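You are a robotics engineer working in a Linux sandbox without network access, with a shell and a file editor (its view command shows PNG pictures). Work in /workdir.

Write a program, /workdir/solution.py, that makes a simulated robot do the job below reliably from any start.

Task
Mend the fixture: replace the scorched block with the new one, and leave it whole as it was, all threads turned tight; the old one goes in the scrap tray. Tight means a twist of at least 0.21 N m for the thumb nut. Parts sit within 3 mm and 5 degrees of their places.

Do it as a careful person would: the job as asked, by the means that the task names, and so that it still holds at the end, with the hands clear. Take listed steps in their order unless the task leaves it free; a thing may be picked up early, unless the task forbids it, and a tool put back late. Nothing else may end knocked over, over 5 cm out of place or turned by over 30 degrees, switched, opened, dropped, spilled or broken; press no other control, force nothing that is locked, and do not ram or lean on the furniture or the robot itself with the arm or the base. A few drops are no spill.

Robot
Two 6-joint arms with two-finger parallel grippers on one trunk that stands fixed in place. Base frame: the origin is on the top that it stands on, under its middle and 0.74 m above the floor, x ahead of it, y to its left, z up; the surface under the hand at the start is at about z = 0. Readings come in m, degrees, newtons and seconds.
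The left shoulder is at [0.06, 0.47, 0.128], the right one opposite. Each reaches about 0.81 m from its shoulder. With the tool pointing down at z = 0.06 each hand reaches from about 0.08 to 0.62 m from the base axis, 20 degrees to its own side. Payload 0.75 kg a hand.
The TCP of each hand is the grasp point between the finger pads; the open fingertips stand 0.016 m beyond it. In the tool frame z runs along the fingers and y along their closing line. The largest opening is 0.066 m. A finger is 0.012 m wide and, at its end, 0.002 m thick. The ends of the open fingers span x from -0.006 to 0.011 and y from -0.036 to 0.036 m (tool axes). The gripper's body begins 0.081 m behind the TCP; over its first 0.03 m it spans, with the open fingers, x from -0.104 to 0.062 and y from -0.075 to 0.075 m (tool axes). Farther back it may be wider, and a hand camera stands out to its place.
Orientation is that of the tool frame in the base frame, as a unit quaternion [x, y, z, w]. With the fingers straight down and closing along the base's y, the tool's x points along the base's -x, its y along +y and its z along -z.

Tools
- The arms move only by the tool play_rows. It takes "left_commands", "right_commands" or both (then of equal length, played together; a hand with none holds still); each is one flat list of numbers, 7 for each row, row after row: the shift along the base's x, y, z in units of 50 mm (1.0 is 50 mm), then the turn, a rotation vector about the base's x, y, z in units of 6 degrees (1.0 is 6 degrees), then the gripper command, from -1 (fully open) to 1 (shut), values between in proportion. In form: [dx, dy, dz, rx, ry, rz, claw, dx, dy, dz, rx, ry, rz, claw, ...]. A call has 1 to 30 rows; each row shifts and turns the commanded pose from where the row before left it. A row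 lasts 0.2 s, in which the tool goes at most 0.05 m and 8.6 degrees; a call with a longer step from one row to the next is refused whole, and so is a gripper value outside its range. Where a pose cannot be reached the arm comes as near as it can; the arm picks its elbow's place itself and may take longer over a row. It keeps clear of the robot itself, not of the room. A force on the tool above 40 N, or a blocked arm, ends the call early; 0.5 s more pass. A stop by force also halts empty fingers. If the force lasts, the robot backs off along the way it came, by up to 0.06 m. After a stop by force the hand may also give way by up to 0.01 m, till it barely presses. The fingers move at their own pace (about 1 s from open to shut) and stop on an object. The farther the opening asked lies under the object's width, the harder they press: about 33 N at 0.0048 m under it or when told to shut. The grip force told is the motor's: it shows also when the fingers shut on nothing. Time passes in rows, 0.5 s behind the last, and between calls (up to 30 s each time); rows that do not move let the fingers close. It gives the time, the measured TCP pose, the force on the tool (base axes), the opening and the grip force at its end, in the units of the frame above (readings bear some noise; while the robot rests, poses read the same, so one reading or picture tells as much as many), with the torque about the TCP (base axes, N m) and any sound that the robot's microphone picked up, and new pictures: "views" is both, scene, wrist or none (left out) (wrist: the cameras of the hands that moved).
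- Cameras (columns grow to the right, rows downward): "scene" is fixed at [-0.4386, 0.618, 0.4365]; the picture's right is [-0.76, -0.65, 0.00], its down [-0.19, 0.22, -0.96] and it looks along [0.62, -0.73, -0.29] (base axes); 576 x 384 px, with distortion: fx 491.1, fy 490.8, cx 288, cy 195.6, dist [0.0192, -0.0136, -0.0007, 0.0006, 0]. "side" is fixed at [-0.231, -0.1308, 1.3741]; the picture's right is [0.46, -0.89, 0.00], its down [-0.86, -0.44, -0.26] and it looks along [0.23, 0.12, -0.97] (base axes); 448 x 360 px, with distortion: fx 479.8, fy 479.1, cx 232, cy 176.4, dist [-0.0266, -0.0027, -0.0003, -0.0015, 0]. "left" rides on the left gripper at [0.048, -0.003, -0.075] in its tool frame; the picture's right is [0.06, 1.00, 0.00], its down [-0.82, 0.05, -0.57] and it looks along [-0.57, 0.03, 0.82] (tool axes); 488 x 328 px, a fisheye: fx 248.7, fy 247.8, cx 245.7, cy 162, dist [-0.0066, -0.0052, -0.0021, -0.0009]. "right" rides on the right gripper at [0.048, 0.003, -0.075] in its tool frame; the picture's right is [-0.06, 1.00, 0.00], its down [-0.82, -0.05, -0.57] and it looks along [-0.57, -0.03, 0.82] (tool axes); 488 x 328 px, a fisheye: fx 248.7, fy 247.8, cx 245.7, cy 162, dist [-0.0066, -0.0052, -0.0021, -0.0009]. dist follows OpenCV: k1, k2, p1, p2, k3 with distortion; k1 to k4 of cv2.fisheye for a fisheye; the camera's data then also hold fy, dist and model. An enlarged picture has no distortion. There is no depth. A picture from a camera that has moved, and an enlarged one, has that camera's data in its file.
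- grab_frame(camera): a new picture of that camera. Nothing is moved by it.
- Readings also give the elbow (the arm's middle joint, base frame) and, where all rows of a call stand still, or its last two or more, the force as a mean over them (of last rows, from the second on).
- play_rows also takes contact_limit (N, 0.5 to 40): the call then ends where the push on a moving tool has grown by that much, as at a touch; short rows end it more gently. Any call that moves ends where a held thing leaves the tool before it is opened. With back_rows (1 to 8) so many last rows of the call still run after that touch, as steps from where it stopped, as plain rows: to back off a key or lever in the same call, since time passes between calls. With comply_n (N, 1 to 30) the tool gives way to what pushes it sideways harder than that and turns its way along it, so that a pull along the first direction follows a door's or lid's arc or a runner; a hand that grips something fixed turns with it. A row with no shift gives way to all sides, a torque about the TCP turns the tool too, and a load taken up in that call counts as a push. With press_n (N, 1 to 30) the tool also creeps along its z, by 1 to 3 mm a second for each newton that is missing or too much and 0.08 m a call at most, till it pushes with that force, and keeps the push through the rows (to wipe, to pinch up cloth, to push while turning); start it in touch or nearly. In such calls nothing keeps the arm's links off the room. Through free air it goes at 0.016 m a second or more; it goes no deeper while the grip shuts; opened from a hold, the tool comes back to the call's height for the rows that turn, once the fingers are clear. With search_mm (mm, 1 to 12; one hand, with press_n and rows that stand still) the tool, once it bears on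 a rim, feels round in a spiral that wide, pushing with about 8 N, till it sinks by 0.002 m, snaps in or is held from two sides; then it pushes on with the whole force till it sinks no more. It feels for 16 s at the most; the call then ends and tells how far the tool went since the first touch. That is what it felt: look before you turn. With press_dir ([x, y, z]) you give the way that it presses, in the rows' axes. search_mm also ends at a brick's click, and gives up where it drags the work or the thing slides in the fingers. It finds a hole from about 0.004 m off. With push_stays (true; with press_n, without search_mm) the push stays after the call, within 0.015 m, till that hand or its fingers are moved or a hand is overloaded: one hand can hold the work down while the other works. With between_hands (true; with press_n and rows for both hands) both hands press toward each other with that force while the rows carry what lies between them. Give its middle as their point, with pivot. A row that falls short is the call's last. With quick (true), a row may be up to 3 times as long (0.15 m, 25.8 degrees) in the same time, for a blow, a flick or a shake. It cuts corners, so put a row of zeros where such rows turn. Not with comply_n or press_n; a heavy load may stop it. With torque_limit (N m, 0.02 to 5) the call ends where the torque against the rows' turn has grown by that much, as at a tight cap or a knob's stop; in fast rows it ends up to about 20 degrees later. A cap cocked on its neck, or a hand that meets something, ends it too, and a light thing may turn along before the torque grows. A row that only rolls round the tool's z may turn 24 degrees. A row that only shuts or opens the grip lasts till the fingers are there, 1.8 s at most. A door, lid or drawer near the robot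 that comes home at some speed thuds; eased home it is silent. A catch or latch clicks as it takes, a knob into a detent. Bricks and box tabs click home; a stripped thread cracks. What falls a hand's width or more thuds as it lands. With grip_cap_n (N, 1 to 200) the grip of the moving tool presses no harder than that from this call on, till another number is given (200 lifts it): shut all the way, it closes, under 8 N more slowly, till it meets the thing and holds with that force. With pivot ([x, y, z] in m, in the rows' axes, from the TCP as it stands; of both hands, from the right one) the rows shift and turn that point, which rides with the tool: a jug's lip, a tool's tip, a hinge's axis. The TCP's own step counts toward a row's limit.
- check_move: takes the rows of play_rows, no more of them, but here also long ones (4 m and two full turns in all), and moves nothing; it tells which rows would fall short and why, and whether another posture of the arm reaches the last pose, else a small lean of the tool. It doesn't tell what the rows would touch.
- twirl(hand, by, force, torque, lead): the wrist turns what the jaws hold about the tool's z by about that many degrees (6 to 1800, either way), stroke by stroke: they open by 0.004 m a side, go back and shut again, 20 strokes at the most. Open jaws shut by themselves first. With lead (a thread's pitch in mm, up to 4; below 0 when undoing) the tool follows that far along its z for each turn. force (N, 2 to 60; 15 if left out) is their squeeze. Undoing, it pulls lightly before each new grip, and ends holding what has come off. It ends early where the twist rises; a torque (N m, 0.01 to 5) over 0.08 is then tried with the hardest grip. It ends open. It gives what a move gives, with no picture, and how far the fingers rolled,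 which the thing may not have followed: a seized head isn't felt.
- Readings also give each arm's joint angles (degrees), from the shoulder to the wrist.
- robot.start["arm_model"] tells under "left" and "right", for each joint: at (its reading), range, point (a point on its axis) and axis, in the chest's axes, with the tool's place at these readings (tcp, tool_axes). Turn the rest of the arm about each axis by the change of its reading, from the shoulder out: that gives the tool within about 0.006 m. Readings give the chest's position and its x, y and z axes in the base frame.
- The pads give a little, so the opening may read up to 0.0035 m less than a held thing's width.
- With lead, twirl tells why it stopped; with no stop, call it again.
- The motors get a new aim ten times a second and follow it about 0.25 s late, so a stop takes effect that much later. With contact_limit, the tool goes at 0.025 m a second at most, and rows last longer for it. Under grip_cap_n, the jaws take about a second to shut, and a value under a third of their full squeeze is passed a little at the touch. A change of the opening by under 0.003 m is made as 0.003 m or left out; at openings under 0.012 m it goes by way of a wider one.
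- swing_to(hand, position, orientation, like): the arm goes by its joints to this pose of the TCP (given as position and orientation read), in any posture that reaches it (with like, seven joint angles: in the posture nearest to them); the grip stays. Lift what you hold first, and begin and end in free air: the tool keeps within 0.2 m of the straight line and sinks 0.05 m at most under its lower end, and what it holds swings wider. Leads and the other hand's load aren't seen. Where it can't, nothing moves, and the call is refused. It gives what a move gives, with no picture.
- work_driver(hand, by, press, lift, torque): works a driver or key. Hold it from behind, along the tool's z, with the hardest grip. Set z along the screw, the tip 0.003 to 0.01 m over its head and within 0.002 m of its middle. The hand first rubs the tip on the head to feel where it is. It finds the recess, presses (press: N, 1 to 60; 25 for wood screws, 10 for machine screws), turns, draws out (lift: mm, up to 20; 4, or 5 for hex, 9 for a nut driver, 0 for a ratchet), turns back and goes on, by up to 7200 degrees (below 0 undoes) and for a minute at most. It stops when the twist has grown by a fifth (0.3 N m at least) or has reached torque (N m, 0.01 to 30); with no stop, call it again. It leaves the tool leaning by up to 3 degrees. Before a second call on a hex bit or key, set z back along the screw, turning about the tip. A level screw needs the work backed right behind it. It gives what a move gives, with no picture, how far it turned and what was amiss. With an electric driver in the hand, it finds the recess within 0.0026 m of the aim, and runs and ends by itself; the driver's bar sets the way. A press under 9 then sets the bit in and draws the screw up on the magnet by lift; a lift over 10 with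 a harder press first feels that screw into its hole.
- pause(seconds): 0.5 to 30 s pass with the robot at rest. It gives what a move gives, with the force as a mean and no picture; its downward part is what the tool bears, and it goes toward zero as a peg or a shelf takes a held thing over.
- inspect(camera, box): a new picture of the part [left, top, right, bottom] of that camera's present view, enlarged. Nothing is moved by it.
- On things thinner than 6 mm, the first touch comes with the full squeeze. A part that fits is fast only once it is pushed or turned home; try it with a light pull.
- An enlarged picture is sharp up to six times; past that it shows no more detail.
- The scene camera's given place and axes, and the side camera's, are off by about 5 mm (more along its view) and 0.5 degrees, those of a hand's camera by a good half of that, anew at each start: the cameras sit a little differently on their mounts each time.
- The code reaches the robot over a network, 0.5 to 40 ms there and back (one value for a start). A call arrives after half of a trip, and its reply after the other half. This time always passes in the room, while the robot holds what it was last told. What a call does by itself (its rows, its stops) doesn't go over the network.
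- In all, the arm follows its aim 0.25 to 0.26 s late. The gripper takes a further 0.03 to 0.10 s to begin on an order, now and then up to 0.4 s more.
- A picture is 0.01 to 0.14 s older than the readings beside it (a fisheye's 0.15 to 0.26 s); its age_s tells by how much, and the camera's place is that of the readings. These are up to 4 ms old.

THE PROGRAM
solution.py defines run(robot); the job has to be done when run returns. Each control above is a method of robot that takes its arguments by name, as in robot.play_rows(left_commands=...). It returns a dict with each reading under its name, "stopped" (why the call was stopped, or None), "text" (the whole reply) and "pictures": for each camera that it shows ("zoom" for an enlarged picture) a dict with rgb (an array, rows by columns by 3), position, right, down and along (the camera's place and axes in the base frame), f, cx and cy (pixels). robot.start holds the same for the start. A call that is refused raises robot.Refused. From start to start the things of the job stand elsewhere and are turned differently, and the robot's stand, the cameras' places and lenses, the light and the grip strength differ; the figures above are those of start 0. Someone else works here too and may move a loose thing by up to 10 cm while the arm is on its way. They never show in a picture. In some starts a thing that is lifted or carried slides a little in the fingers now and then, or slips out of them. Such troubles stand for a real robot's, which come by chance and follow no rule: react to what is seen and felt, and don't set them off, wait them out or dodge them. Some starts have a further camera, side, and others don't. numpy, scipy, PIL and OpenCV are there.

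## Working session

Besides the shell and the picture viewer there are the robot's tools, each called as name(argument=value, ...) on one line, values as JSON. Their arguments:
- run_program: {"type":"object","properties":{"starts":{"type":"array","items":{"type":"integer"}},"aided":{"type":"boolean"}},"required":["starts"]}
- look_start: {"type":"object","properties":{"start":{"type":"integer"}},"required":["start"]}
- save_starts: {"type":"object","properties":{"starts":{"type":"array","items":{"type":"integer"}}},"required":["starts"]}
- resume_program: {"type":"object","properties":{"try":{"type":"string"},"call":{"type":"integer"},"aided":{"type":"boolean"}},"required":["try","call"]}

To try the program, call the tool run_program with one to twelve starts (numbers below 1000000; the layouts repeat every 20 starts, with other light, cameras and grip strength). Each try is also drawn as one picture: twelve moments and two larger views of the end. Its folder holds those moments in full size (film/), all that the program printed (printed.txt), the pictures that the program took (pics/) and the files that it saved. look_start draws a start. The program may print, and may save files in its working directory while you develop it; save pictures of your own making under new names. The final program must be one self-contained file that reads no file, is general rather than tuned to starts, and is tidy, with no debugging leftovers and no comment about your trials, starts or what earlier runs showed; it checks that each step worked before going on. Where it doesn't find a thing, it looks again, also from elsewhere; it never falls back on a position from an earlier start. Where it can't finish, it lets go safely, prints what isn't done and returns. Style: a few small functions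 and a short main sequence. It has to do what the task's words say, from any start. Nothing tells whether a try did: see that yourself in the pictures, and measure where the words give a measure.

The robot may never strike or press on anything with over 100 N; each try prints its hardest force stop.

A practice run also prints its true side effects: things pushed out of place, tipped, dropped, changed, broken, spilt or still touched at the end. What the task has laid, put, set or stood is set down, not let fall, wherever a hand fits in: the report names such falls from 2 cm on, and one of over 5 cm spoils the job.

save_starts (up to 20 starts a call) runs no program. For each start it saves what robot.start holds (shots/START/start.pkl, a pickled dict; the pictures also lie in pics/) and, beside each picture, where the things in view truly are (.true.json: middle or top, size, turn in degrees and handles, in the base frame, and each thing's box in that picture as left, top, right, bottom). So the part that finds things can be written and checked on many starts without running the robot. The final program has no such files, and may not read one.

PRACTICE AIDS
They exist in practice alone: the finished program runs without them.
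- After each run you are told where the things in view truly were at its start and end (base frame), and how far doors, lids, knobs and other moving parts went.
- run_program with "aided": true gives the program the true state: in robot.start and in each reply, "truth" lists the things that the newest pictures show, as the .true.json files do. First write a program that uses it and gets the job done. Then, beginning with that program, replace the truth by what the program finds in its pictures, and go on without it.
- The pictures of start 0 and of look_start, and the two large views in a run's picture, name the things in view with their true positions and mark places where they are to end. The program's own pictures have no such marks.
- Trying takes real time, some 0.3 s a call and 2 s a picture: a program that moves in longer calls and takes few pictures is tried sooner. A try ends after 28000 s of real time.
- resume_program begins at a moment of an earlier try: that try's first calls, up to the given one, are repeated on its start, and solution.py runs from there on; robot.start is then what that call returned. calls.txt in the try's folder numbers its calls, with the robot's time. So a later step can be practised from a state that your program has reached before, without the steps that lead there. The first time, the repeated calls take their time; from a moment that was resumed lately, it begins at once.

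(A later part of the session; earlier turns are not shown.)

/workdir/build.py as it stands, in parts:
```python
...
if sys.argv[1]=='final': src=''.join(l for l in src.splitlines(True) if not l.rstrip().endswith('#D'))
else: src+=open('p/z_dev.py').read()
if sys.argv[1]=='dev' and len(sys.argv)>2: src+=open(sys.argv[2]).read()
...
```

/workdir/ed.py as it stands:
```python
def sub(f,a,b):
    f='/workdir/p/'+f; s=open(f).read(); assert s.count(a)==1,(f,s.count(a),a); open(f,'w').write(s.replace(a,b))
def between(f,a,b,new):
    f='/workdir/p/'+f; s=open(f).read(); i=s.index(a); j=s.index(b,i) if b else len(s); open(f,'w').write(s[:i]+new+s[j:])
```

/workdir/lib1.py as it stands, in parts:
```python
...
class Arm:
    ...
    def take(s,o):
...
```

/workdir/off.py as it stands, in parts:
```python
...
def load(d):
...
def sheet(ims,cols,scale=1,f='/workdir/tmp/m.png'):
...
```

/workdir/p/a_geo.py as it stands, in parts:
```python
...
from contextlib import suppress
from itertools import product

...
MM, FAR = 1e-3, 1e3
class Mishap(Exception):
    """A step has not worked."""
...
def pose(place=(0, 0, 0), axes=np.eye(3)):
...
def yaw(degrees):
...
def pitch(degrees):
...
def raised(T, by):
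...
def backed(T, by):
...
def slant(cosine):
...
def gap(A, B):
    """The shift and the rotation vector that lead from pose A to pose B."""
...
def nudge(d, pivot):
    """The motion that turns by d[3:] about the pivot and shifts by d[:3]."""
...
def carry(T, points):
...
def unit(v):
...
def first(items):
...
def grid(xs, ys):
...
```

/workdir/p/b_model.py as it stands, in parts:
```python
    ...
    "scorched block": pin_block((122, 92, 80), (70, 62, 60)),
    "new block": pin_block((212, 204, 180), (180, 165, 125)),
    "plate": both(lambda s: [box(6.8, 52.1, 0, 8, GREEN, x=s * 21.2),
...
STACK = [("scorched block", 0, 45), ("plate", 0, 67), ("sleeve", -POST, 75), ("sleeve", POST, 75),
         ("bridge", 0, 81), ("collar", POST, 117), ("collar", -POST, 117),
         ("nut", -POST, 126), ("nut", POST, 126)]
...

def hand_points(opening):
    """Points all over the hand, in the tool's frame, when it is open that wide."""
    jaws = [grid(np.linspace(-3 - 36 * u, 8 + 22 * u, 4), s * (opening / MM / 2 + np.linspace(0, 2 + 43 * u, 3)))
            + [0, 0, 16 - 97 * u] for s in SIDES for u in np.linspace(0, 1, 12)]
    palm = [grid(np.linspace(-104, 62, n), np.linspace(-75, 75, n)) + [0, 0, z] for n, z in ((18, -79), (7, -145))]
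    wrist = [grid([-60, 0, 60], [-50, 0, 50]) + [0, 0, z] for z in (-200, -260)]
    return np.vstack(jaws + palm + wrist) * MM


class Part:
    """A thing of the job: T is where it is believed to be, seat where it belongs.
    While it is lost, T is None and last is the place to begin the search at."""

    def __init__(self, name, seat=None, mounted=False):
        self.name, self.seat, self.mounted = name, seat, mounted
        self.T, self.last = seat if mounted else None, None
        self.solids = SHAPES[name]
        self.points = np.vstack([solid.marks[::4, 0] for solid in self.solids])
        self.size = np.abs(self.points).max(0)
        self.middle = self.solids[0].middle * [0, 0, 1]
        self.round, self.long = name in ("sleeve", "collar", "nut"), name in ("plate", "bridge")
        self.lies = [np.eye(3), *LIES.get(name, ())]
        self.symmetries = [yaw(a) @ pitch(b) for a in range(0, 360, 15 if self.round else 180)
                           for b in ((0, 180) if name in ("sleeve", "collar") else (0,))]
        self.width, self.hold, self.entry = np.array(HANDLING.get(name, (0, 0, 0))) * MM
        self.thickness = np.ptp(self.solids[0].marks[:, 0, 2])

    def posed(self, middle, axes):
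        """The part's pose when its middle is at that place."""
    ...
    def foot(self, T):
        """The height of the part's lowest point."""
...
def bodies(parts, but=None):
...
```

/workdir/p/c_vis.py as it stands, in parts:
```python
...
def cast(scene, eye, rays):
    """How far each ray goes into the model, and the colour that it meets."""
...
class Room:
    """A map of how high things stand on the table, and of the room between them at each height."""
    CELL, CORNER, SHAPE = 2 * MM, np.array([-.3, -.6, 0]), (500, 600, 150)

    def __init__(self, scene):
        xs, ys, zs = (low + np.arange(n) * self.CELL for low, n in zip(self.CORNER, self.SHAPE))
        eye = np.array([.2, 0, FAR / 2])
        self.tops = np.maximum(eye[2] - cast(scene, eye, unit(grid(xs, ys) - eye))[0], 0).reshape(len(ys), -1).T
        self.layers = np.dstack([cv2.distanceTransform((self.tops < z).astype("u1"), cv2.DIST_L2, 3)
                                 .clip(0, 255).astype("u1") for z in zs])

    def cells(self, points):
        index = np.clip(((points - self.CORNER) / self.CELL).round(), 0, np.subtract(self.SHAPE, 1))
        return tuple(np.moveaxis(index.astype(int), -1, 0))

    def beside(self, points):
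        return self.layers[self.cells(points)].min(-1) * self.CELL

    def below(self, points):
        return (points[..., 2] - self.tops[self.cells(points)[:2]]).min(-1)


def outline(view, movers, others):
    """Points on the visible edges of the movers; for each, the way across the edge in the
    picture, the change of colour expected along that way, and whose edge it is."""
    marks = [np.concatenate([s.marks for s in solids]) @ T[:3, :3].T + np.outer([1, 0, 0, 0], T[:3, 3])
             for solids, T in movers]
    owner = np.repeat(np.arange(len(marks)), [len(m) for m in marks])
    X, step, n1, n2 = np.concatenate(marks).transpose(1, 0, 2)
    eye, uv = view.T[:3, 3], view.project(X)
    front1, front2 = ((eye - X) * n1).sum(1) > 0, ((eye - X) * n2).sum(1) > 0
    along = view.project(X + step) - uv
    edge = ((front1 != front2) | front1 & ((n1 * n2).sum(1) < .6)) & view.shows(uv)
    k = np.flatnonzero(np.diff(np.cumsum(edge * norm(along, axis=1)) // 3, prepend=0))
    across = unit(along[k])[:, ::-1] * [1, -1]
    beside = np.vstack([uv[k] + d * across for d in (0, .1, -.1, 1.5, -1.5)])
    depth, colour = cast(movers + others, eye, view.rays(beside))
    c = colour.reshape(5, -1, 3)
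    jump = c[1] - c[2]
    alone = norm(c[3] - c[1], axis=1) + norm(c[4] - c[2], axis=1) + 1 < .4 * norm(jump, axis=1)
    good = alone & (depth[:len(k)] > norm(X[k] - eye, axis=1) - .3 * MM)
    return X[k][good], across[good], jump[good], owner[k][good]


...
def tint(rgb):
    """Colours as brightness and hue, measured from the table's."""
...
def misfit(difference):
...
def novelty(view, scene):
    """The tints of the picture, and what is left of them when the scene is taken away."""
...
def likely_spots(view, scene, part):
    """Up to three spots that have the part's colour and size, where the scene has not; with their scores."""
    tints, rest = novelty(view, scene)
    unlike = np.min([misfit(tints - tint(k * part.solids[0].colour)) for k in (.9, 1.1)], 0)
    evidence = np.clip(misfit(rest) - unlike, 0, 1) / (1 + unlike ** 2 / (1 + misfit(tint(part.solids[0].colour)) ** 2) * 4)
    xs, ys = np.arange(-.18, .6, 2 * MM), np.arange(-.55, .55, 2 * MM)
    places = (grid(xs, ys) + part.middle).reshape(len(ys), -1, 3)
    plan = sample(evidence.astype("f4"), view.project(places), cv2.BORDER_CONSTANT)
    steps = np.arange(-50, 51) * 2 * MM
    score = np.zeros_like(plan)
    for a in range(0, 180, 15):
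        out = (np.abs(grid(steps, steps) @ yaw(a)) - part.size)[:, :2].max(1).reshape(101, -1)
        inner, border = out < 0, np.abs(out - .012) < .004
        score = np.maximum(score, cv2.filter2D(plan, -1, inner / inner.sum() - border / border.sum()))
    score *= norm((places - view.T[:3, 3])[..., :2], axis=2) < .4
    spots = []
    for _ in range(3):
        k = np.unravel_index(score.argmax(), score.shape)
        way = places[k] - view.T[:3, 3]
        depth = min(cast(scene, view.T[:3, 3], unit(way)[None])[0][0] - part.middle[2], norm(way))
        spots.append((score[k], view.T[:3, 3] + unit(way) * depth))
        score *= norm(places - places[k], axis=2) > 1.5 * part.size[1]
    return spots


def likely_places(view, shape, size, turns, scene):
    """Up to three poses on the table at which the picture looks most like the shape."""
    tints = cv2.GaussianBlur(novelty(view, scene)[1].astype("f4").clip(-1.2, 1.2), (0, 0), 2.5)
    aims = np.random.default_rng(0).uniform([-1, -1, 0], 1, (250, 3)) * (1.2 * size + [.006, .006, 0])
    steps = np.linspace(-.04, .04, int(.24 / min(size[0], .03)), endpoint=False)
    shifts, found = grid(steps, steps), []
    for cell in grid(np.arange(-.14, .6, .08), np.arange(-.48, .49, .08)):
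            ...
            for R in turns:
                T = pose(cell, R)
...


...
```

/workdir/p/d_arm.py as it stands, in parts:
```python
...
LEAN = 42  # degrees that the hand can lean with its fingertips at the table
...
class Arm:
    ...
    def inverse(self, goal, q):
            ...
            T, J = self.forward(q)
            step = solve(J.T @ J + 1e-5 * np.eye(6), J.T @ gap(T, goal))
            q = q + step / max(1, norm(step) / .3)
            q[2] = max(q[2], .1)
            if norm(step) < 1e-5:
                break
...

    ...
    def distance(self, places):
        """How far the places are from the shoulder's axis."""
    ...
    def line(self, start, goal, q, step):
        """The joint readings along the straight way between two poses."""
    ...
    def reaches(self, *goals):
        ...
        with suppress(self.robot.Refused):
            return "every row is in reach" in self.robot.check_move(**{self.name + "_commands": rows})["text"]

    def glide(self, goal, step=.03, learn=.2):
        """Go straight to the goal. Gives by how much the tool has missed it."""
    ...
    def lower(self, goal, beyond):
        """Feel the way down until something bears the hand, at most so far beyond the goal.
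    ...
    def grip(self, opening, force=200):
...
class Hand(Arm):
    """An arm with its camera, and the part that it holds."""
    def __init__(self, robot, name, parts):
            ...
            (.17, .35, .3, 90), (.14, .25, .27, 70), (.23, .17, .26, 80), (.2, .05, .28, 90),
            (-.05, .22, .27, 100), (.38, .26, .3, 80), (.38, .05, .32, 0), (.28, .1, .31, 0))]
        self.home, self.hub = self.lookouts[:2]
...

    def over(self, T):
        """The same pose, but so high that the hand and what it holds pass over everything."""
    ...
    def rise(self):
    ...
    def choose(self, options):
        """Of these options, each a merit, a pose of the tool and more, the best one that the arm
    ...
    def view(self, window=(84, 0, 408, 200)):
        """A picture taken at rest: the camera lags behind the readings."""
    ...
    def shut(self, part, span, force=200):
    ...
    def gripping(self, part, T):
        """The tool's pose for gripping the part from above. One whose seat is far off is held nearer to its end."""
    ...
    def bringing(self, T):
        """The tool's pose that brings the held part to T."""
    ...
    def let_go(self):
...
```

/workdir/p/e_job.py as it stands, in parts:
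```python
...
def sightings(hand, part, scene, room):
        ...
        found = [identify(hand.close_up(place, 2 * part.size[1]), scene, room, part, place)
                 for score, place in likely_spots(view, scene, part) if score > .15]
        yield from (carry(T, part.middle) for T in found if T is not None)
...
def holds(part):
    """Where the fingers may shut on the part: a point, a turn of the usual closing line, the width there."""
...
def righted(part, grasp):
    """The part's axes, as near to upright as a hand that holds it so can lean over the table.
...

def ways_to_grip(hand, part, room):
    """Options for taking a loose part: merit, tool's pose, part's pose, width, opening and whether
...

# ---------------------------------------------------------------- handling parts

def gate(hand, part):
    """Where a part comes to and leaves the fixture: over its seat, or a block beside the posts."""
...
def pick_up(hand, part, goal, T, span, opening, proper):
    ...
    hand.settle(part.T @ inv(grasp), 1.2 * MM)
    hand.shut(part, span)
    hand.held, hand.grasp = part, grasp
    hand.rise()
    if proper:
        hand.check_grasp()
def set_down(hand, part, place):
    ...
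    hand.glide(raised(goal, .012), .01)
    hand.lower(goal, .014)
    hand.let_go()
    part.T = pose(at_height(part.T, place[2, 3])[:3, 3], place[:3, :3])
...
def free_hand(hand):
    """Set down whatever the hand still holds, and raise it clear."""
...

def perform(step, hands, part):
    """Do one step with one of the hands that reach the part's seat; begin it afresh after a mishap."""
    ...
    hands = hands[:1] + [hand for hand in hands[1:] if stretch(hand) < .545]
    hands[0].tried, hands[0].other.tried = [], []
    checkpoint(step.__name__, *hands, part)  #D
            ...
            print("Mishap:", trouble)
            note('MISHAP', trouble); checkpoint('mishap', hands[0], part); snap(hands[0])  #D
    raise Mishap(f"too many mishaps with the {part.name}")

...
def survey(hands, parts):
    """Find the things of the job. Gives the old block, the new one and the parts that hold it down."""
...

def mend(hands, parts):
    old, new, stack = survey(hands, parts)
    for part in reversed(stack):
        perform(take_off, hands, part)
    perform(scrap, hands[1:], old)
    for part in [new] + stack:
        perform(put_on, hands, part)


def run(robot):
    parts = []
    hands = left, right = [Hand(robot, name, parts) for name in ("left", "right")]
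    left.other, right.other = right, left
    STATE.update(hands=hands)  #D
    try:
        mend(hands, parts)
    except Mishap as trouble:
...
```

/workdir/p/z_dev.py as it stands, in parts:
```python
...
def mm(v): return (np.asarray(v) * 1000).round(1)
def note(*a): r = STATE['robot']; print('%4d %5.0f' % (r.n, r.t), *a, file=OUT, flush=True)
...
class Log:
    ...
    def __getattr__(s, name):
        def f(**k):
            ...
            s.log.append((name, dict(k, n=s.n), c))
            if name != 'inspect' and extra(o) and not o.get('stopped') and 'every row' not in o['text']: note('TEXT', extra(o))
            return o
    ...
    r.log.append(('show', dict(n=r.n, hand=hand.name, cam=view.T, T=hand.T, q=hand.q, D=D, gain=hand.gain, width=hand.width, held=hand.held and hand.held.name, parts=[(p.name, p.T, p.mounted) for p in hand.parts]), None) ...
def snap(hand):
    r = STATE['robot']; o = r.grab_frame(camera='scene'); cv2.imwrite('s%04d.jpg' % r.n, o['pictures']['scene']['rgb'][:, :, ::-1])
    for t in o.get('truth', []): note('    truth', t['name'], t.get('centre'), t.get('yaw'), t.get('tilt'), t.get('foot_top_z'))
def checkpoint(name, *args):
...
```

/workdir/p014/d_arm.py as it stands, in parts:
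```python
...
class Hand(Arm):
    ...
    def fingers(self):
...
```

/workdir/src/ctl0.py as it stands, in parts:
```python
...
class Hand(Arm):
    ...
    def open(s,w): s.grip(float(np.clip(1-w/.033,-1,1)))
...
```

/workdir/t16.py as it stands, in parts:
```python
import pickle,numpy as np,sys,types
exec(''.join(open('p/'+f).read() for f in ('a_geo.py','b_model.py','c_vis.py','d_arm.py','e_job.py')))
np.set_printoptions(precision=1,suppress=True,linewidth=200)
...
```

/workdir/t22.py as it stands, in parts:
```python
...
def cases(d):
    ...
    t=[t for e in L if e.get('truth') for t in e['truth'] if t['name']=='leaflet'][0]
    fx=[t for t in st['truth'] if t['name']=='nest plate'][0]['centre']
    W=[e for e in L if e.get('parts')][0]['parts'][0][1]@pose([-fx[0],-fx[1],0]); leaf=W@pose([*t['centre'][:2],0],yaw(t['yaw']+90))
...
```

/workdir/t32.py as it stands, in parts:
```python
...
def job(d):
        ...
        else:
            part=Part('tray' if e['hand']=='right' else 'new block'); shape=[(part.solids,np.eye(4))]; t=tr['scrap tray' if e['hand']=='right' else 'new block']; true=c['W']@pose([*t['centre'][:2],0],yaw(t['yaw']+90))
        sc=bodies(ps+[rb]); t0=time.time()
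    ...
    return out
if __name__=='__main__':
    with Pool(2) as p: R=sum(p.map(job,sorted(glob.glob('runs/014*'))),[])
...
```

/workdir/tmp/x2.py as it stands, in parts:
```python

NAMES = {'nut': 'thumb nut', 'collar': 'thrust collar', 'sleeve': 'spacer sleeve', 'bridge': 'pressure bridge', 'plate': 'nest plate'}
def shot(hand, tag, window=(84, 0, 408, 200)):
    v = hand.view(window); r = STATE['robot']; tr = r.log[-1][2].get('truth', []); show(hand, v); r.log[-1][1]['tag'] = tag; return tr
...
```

View /workdir/tmp/m.png

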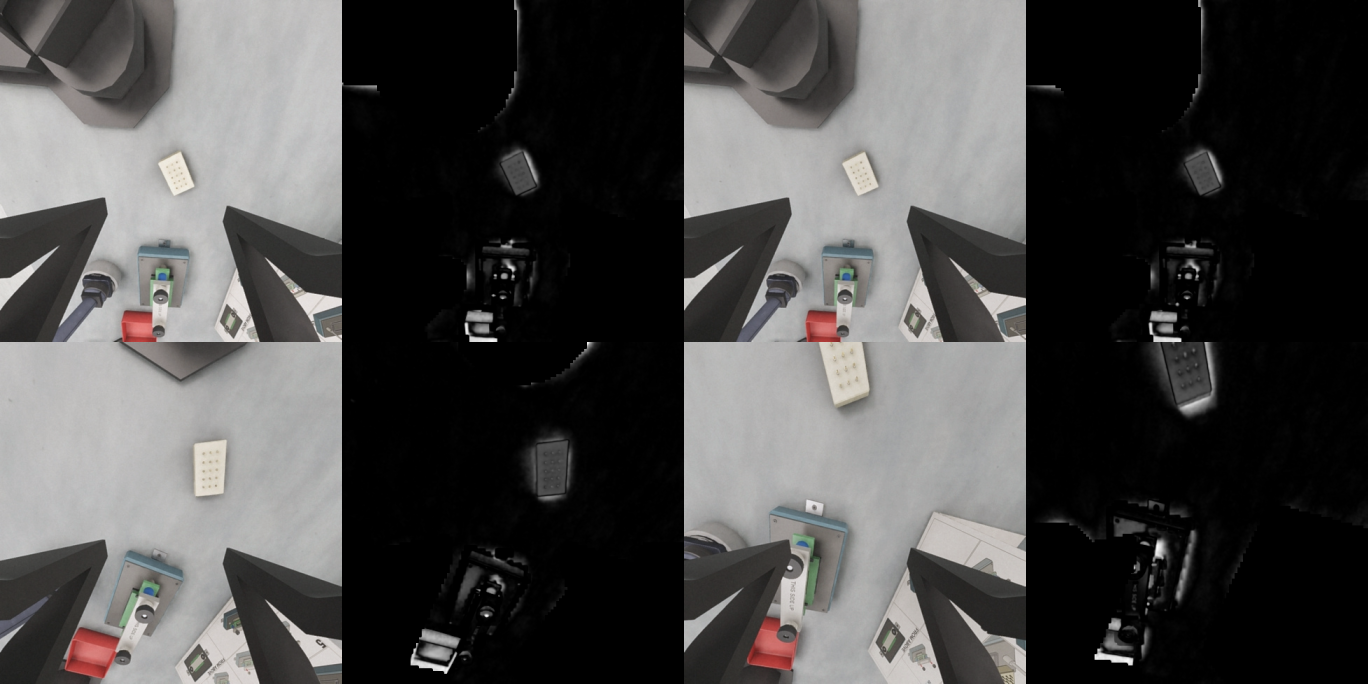

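```bash
cd /workdir; cat > tmp/e1.py <<'EOF'
from ed import *
between('c_vis.py','    unlike = np.min(','    xs, ys = np.arange(-.18','''    wanted = tint(part.solids[0].colour)
    unlike = np.min([misfit(tints - k * wanted) for k in (.6, .8, 1, 1.2)], 0)
    evidence = np.clip(misfit(rest) - unlike, 0, 1) / (1 + 4 * unlike ** 2 / (1 + misfit(wanted) ** 2))
''')
between('c_vis.py','''    spots = []
''','def likely_places','''    for least in (.05, .15, .15):
        k = np.unravel_index(score.argmax(), score.shape)
        way = places[k] - eye
        note('   spot %.2f' % score[k], mm(places[k]))  #D
        if score[k] > least:
            yield eye + unit(way) * min(cast(scene, eye, unit(way)[None])[0][0] - part.middle[2], norm(way))
        score *= norm(places - places[k], axis=2) > 1.5 * part.size[1]


''')
sub('c_vis.py','''where the scene has not; with their scores."""
    tints, rest = novelty(view, scene)''','''where the scene has not."""
    eye, (tints, rest) = view.T[:3, 3], novelty(view, scene)''')
sub('c_vis.py','norm((places - view.T[:3, 3])[..., :2], axis=2)','norm((places - eye)[..., :2], axis=2)')
sub('e_job.py','for score, place in likely_spots(view, scene, part) if score > .15]','for place in likely_spots(view, scene, part)]')
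sub('d_arm.py','(.38, .05, .32, 0)','(.36, .08, .31, 0)')
sub('d_arm.py','''            step = solve(J.T @ J + 1e-5 * np.eye(6), J.T @ gap(T, goal))
''','''            step = solve(J.T @ J + 1e-5 * np.eye(6), J.T @ gap(T, goal))
            if q[2] == STRETCHED and step[2] < 0:
                step = solve(J.T @ J + np.diag([1e-5, 1e-5, 1e9, 1e-5, 1e-5, 1e-5]), J.T @ gap(T, goal))
''')
sub('d_arm.py','max(q[2], .1)','max(q[2], STRETCHED)')
sub('d_arm.py','ROW = ','STRETCHED = .1  # the least bend of the elbow, in radians\nROW = ')
between('b_model.py','def hand_points(','class Part','''@lru_cache
def hand_points(opening):
    """Points all over the hand, in the tool's frame, when it is open that wide."""
    def layer(x0, x1, y0, y1, z, n):
        return grid(np.linspace(x0, x1, n), np.linspace(y0, y1, n)) + [0, 0, z]
    inner = opening / MM / 2
    jaws = [layer(-3 - 36 * u, 8 + 22 * u, s * inner, s * (inner + 2 + 40 * u), 16 - 97 * u, 4)
            for s in SIDES for u in np.linspace(0, 1, 12)]
    palm = [layer(x0, x1, -y, y, z, n) for x0, x1, y in ((-39, 33, 75), (-104, 62, 28)) for z, n in ((-79, 14), (-145, 5))]
    return np.vstack(jaws + palm + [layer(-60, 60, -50, 50, z, 3) for z in (-200, -260)]) * MM


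''')
sub('a_geo.py','from itertools','from functools import lru_cache\nfrom itertools')
sub('b_model.py','self.T, self.last = seat if mounted else None, None','self.T, self.last, self.berth = seat if mounted else None, None, None')
between('e_job.py','def ways_to_grip(','# ---------------------------------------------------------------- handling','''def swung(part, tool, T):
    """The pose that the part takes when it is lifted. A long one that lies on its back
    and is held by one end is let swing down between the fingers."""
    if not (part.long and T[2, 2] < -.5 and norm((tool - T)[:2, 3]) > .05):
        return T
    tip = backed(tool, -.01)[:3, 3]
    return min((nudge(np.r_[0, 0, 0, s * SWING * tool[:3, 1]], tip) @ T for s in SIDES), key=part.foot)


def leaning_grip(point, axes, span, floor):
    """The tool's pose with its fingertips as far past that point as the floor allows."""
    corner = .008 * abs(axes[2, 0]) + (span / 2 + .006) * abs(axes[2, 1])
    depth = (point[2] - corner - floor - MM) / -axes[2, 2]
    return pose(point, axes) @ pose([-2.5 * MM, 0, np.clip(depth, 0, .012) - .016])


def ways_to_grip(hand, part, room):
    """Options for taking a loose part: merit, tool's pose, part's pose, width, opening and whether
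    it is the proper grip from above. The others serve to move the part or to turn it upright."""
    floor, settles = part.foot(part.T), 15 if part.long or part.name == "sleeve" else 50
    for symmetry, (k, (point, across, span)), skew in product(part.symmetries, enumerate(holds(part)), range(-180, 180, 6)):
        T = part.posed(carry(part.T, part.middle), part.T[:3, :3] @ symmetry)
        axes, proper = T[:3, :3] @ across @ pitch(skew) @ hand.facing, k == skew == 0
        lean = slant(-axes[2, 2])
        if lean > LEAN + 4:
            continue
        tool = hand.gripping(part, T) if proper else leaning_grip(carry(T, point), axes, span, floor)
        tilt = slant(righted(part, inv(tool) @ swung(part, tool, T))[2, 2])
        cost = (not proper) * (1.5 + max(0, tilt - settles) / 30) + lean / 100 + norm(axes - hand.facing) / 10 + 4 * abs(point[1])
        for spare in (.022, .009):
            opening = min(span + spare, .066)
            free = room.beside(carry(raised(tool, 3 * MM + max(0, -floor)), hand_points(opening)))
            if free > 0:
                yield 20 * spare - cost - 3 * MM / free, tool, T, span, opening, proper


def free_place(hand, part, grasp, taker):
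    """A place on the table with room for the part and the hand, in easy reach of the hand that takes it next."""
    kept = [(p.solids, p.berth) for p in hand.parts if p.mounted and p.berth is not None]
    room = Room(bodies(hand.parts, hand.held) + kept)
    places = grid(np.arange(-.12, .34, .01), hand.side * np.arange(-.06, .4, .01))
    cost = .03 * norm(places - part.seat[:3, 3], axis=1) + .2 * np.maximum(0, places[:, 0] - .24)
    cost += .3 * np.maximum(0, .15 - norm(places, axis=1))
    cost += sum(.5 * np.maximum(0, np.abs(h.distance(places) - .36) - .15) for h in {hand, taker})
    options = []
    for a in range(-180, 180, 15):
        T = pose(axes=yaw(a) @ righted(part, grasp))
        T = raised(T, -part.foot(T))
        tool = T @ inv(grasp)
        shadow = carry(T, part.points[::2]) * [1, 1, 0] + [0, 0, 2 * MM]
        body = np.maximum(carry(tool, hand_points(part.width + .016)), [-1, -1, 2 * MM])
        free = np.minimum(room.beside(shadow + places[:, None]) - .008, room.beside(body + places[:, None]))
        merit = np.minimum(free, .03) - cost - .003 * norm(tool[:3, :3] - hand.facing)
        options += [(merit[k], pose(places[k]) @ tool, pose(places[k]) @ T)
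                    for k in np.argsort(-merit)[:40] if free[k] > 3 * MM]
    best = hand.choose(options)
    if not best:
        raise Mishap(f"there is no room for the {part.name}")
    return best[2]


''')
sub('e_job.py','''    hand.shut(part, span)
    hand.held, hand.grasp = part, grasp
    hand.rise()
    if proper:''','''    hanging = swung(part, goal, T)
    hand.shut(part, span, 200 if hanging is T else SOFT)
    hand.held, hand.grasp = part, inv(goal) @ hanging
    hand.rise()
    if hanging is not T:
        snap(hand, part)  #D
        hand.shut(part, span)
    if proper:''')
sub('e_job.py','''    hand.lower(goal, .014)
    hand.let_go()''','''    hand.lower(goal, .014 + .16 * part.long * abs(place[2, 1]))
    hand.let_go()''')
sub('b_model.py','TIGHT = ','SOFT, SWING = 4, 1.35  # in a grip of so many newtons a long part swings down by about so many radians\nTIGHT = ')
between('e_job.py','def perform(','    hands[0].tried','''def able(hands, part):
    """Those of the hands that reach the part's seat, the nearer one first."""
    def stretch(hand):
        return hand.distance(hand.gripping(part, gate(hand, part))[:3, 3])
    nearer, *others = sorted(hands, key=lambda hand: stretch(hand) - .012 * hand.side)
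    return [nearer] + [hand for hand in others if stretch(hand) < .535]


def perform(step, hands, part):
    """Do one step of the job; begin it afresh after a mishap."""
''')
between('e_job.py','def mend(','def run(','''def mend(hands, parts):
    left, right = hands
    old, new, stack = survey(hands, parts)
    for part in stack:
        if part.long:
            hand = able(hands, part)[0]
            part.berth = free_place(hand, part, inv(hand.gripping(part, np.eye(4))), hand)
    for part in reversed(stack):
        perform(take_off, able(hands, part), part)
    perform(scrap, [right], old)
    perform(put_on, [left] + [right] * (right in able(hands, new)), new)
    for part in stack:
        perform(put_on, able(hands, part), part)


''')
sub('z_dev.py','def snap(hand):','''NAMES = {'nut': 'thumb nut', 'collar': 'thrust collar', 'sleeve': 'spacer sleeve', 'bridge': 'pressure bridge', 'plate': 'nest plate'}
def snap(hand, part=None):''')
sub('z_dev.py',"for t in o.get('truth', []): note(","for t in o.get('truth', []): (not part or t['name'] == NAMES.get(part.name, part.name)) and note(")
sub('e_job.py',"snap(hands[0])  #D\n    raise","snap(hands[0], part)  #D\n    raise")
sub('z_dev.py',"name != 'inspect' and","name not in ('inspect', 'grab_frame') and")
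EOF
PYTHONPATH=. python3 tmp/e1.py
cat > t34.py <<'EOF'
from off import *
import json
from multiprocessing import Pool
class Fake:
    Refused=KeyError
    def __init__(s,st): s.start=st
    def check_move(s,**k): return dict(text='every row is in reach')
Hand.retire=lambda s:None; Hand.rise=lambda s:None
def setup(n):
    st=pickle.load(open(f'shots/{n}/start.pkl','rb')); tr={}
    for f in glob.glob(f'shots/{n}/pics/*.true.json'):
        j=json.load(open(f)); tr.update({t['name']:t for t in (j['things'] if isinstance(j,dict) else j)})
    parts=[]; H=[Hand(Fake(st),k,parts) for k in('left','right')]; H[0].other,H[1].other=H[::-1]
    for h in H: h.q=h.line(h.T,h.home,h.q,.03)[-1]
    P=lambda k:pose([*tr[k]['centre'][:2],0],yaw(tr[k]['yaw']+90)); place=P('nest plate')
    old,*stack=[Part(name, place @ pose([0, y * MM, z * MM]), True) for name, y, z in STACK]
    new,tray,leaf,rb=Part('new block',old.seat),Part('tray'),Part('leaflet'),Part('robot'); new.T,tray.T,leaf.T,rb.T=P('new block'),P('scrap tray'),P('leaflet'),np.eye(4)
    parts+=[Part('fixture',place,True),old,*stack,new,tray,leaf,rb]; return H,parts,stack
def job(n):
    global note
    H,parts,stack=setup(n); log=[]
    import off; off.note=lambda *a: log.append('%s%d/%d'%(a[1][0],float(a[2])*1e3,int(a[5].split()[1])))
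    for p in stack:
        if p.long: h=able(H,p)[0]; p.berth=free_place(h,p,inv(h.gripping(p,np.eye(4))),h)
    log.clear()
    for p in stack[::-1]:
        h=able(H,p)[0]; h.tried=[]; p.mounted=False; p.T=None; p.T=free_place(h,p,inv(h.gripping(p,np.eye(4))),h)
    im=cv2.applyColorMap((np.sqrt(Room(bodies(parts)).tops/.3).clip(0,1)*255).astype('u1'),cv2.COLORMAP_TURBO)[50:420,60:540][::-1,::-1].copy(); log.append('|')
    for p in [parts[-4]]+stack:
        h=able(H,p)[0] if p in stack else H[0]; h.tried=[]; t0=time.time(); w=h.choose(ways_to_grip(h,p,Room(bodies(parts,p)))); log[-1]+='' if w and w[-1] else '!!'; p.T=p.seat
    cv2.putText(im,str(n),(5,30),0,1,(255,255,255),2)
    return '%d '%n+' '.join(log)+' %.1fs'%(time.time()-t0),im
if __name__=='__main__':
    with Pool(2) as p: R=p.map(job,range(20))
    for r in R: print(r[0])
    sheet([r[1] for r in R],5,.65)
EOF
export OMP_NUM_THREADS=1; time python3 t34.py
```

```text
multiprocessing.pool.RemoteTraceback: 
"""
Traceback (most recent call last):
  File "/workdir/t34.py", line 21, in job
    H,parts,stack=setup(n); log=[]
                  ~~~~~^^^
  File "/workdir/t34.py", line 17, in setup
    new,tray,leaf,rb=Part('new block',old.seat),Part('tray'),Part('leaflet'),Part('robot'); new.T,tray.T,leaf.T,rb.T=P('new block'),P('scrap tray'),P('leaflet'),np.eye(4)
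                                                                                                                                                    ~^^^^^^^^^^^
  File "/workdir/t34.py", line 15, in <lambda>
    P=lambda k:pose([*tr[k]['centre'][:2],0],yaw(tr[k]['yaw']+90)); place=P('nest plate')
                      ~~^^^
KeyError: 'leaflet'
"""

The above exception was the direct cause of the following exception:

Traceback (most recent call last):
  File "/workdir/t34.py", line 34, in <module>
    with Pool(2) as p: R=p.map(job,range(20))
                         ~~~~~^^^^^^^^^^^^^^^
KeyError: 'leaflet'

real	7m3.787s
user	11m51.192s
sys	1m16.703s
```

View /workdir/tmp/m.png

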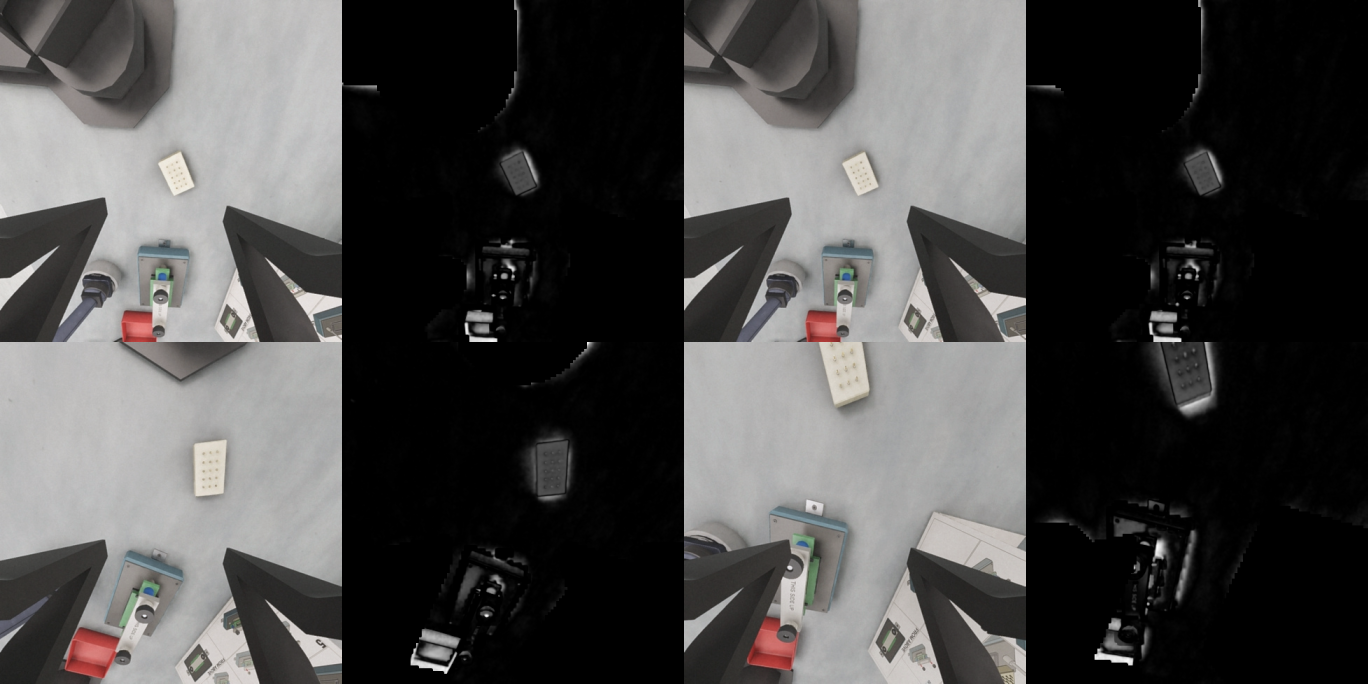

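```bash
cd /workdir; cat > tmp/e1.py <<'EOF'
from ed import *
between('c_vis.py','    def cells(','def outline','''    def cells(self, points):
        return np.clip(((points - self.CORNER) / self.CELL).round().astype(int), 0, np.subtract(self.SHAPE, 1))

    def beside(self, points, shifts=np.zeros(3)):
        """The least room beside these points, for each shift of them."""
        steps = self.layers.strides
        offsets = (shifts / self.CELL).round().astype(int) @ steps
        return self.layers.take(np.add.outer(offsets, self.cells(points) @ steps), mode="clip").min(-1) * self.CELL

    def below(self, points):
        """The least room below these points."""
        return (points[:, 2] - self.tops[tuple(self.cells(points).T[:2])]).min()


''')
sub('c_vis.py','np.array([-.3, -.6, 0]), (500, 600, 150)','np.array([-.36, -.66, 0]), (540, 660, 150)')
sub('c_vis.py','''self.layers = np.dstack([cv2.distanceTransform((self.tops < z).astype("u1"), cv2.DIST_L2, 3)
                                 .clip(0, 255).astype("u1") for z in zs])''','''self.layers = np.empty(self.SHAPE, "u1")
        for k, z in enumerate(zs):
            self.layers[..., k] = cv2.distanceTransform((self.tops < z).astype("u1"), cv2.DIST_L2, 3).clip(0, 255)''')
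sub('e_job.py','room.beside(shadow + places[:, None])','room.beside(shadow, places)');sub('e_job.py','room.beside(body + places[:, None])','room.beside(body, places)')
EOF
PYTHONPATH=. python3 tmp/e1.py; sed -i "s/,P('leaflet'),np.eye/,P('leaflet') if 'leaflet' in tr else None,np.eye/" t34.py; export OMP_NUM_THREADS=1; time python3 t34.py
```

```text
0 l24/90 r24/-90 r22/-90 l24/90 l21/90 l23/75 r23/-90 l18/90 | l332/118 l325/90 r333/-90 l303/75 l365/90 l346/90 r352/-90 r325/-90 l351/105 1.0s
1 l23/90 l18/90 l17/90 l21/120 l22/90 l20/90 l17/90 l18/90 | l326/62 l325/90 l340/90 l333/90 l375/90 l273/120 l384/90 l340/90 l402/90 1.1s
2 l25/90 r20/-135 r20/-90 l24/90 r22/-90 l24/90 r24/-90 r18/-90 | l135/169 r325/-90 r333/-90 l357/90 r377/-90 l340/90 r340/-90 r252/-90 l352/90 1.1s
3 l21/90 r25/-90 r23/-90 l23/90 l21/90 l25/75 r23/-90 l22/90 | l292/48 l357/90 r346/-90 l309/75 l365/90 l340/90 r333/-90 r346/-90 l398/90 0.8s
4 l23/90 r25/-90 r23/-90 l22/90 l21/90 l26/90 r24/-90 l23/90 | l276/122 l357/90 r333/-90 l361/90 l365/90 l352/90 r352/-90 r340/-90 l390/90 1.1s
5 l22/90 r24/-90 r22/-90 l22/90 l22/90 l22/90 r26/-90 l23/90 | l269/76 l357/90 r340/-90 l333/90 l397/90 l380/90 r346/-90 r333/-90 l340/90 1.1s
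6 l22/90 l19/90 l18/90 l20/90 l22/90 l20/90 l17/90 l23/105 | l245/148 l320/105 l340/90 l333/90 l397/90 l361/90 l340/90 l380/90 l340/90 1.1s
7 l25/90 r23/-75 r20/-90 l24/90 r22/-90 l24/90 r24/-120 r22/-90 | l376/81 r352/-90 r279/-120 l357/90 r377/-90 l340/90 r340/-90 r309/-75 l352/90 1.1s
8 l22/90 r25/-90 r23/-90 l21/90 l22/90 l21/90 r24/-90 l23/90 | l222/21 l357/90 r333/-90 l333/90 l396/90 l380/90 r346/-90 r340/-90 l340/90 1.1s
9 r22/-90 r21/-45 r19/-90 r18/-90 r22/-90 r17/-90 r18/-90 r19/-90 | l361/77 r325/-90 r346/-90 r352/-90 r377/-90 r392/-90 r340/-90 r238/-45 r352/-90 1.1s
10 l22/90 l18/90 l17/90 l19/90 l22/90 l19/105 l15/90 l18/90 | l267/125 l325/90 l333/90 l303/105 l375/90 l392/90 l384/90 l340/90 l399/90 1.1s
11 l23/90 r24/-90 r23/-90 l22/90 l22/90 l22/90 r23/-90 l23/90 | l119/60 l369/90 r333/-90 l386/90 l375/90 l340/90 r340/-90 r325/-90 l406/90 1.0s
12 l24/90 r25/-90 r24/-90 l23/90 l21/90 l24/90 r24/-90 l19/90 | l192/21 l340/90 r333/-90 l333/90 l377/90 l346/90 r340/-90 r352/-90 l369/90 1.1s
13 l22/90 r24/-90 r24/-90 l22/90 l22/90 l22/90 r24/-90 l25/90 | l221/55 l361/90 r333/-90 l333/90 l369/90 l340/90 r352/-90 r346/-90 l415/90 1.0s
14 l25/90 r20/-90 r19/-90 l24/90 r22/-90 l24/90 r19/-90 r20/-90 | l308/45 r352/-90 r340/-90 l357/90 r375/-90 l340/90 r384/-90 r340/-90 l352/90 1.1s
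15 l25/90 r23/-90 r20/-45 l24/90 r21/-90 l25/90 r20/-90 r19/-90 | l167/125 r325/-90 r325/-90 l346/90 r377/-90 l325/90 r315/-90 r333/-90 l352/90 1.0s
16 l22/90 r24/-90 r23/-90 l21/90 l22/90 l24/90 r23/-90 l23/90 | l327/107 l357/90 r333/-90 l340/90 l397/90 l380/90 r361/-90 r340/-90 l340/90 1.1s
17 l22/90 r25/-90 r23/-90 l21/90 l22/90 l23/90 r26/-90 l23/90 | l304/107 l357/90 r361/-90 l333/90 l397/90 l380/90 r340/-90 r346/-90 l340/90 1.1s
18 l23/90 r25/-90 r24/-90 l23/90 l21/90 l26/90 r24/-90 l19/90 | l275/38 l340/90 r333/-90 l357/90 l377/90 l361/90 r361/-90 r352/-90 l398/90 1.1s
19 l24/90 l19/60 l18/90 l19/90 l22/90 l20/90 l17/90 l18/90 | l262/122 l325/90 l340/90 l333/90 l377/90 l392/90 l340/90 l290/90 l361/90 0.9s
real	4m11.208s
user	7m25.678s
sys	0m7.283s
```

View /workdir/tmp/m.png

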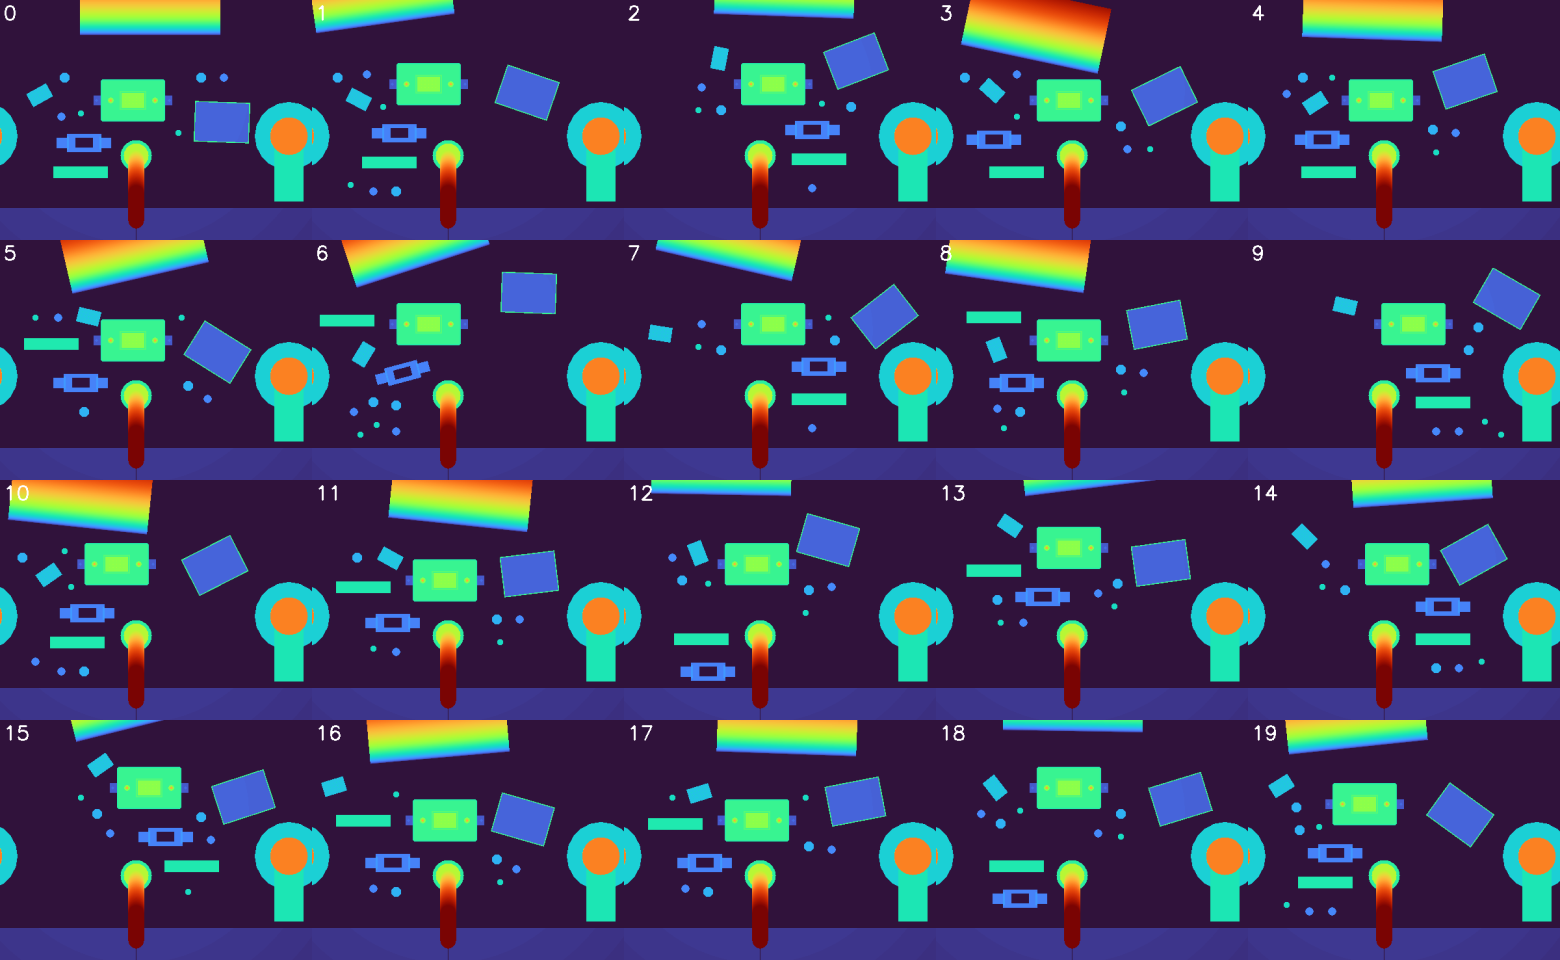

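```bash
cd /workdir; cat > tmp/e1.py <<'EOF'
from ed import *
between('e_job.py','def able(','def perform(','''def able(hands, part):
    """The hands that reach the part's seat; first the one on its side of the fixture, or the nearer one."""
    stretch = {hand: hand.distance(hand.gripping(part, gate(hand, part))[:3, 3]) for hand in hands}
    aside = (part.seat - hands[0].parts[0].T)[1, 3] + .012
    return sorted((hand for hand in hands if stretch[hand] <= max(.53, min(stretch.values()))),
                  key=lambda hand: stretch[hand] - aside * hand.side)


''')
sub('e_job.py','+ .2 * np.maximum(0, places[:, 0] - .24)','+ .15 * np.maximum(0, np.abs(places[:, 0] - .125) - .135)')
EOF
PYTHONPATH=. python3 tmp/e1.py
cat > tmp/x4.py <<'EOF'

DROPS, UPTO = ('nut', 'bridge'), 5
_set_down, DONE = set_down, set()
def set_down(hand, part, place):
    if part.name in DROPS and id(part) not in DONE:
        DONE.add(id(part)); rng = STATE['rng']
        A, B = hand.T, hand.over(hand.bringing(place)); u = rng.uniform(.2, 1)
        hand.glide(nudge(gap(A, B) * u, A[:3, 3]) @ A); note('DROP', part.name, '%.2f' % u, mm(hand.T[:3, 3]))
        hand.claw = -1.; hand.glide(nudge(gap(A, B) * min(1, u + .4), A[:3, 3]) @ A); hand.grip(0); hand.robot.pause(seconds=1)
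        raise Mishap('practice drop')
    ok = _set_down(hand, part, place)
    if place[2, 2] < .99: snap(hand, part)
    return ok
_lower = Hand.lower
def lower(self, goal, beyond):
    if goal[2, 2] > -.95: snap(self, self.held)
    return _lower(self, goal, beyond)
Hand.lower = lower
def mend(hands, parts):
    global SOFT
    rng = STATE['rng'] = np.random.default_rng(int(hands[0].robot.start['left_position'][0] * 1e4)); SOFT = float(rng.choice([2, 3, 4, 6])); note('SOFT', SOFT)
    old, new, stack = survey(hands, parts)
    for part in stack:
        if part.long:
            hand = able(hands, part)[0]
            part.berth = free_place(hand, part, inv(hand.gripping(part, np.eye(4))), hand)
    for step, hs, part in ([(take_off, able(hands, p), p) for p in stack[::-1]] + [(scrap, hands[1:], old), (take_off, hands[:1], new)])[:UPTO]:
        try: perform(step, hs, part); note('RESULT ok', part.name)
        except Mishap as e:
            note('RESULT FAILED', part.name); [free_hand(h) for h in hands]; part.mounted = False
        snap(hs[0], part)
print = lambda *a, **k: __builtins__['print'](*a, **k) if k or a[0] != 'Mishap:' else None
EOF
sed -i "s/__builtins__\['print'\]/__import__('builtins').print/" tmp/x4.py; python3 build.py dev tmp/x4.py
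```

```text
1455 lines
```

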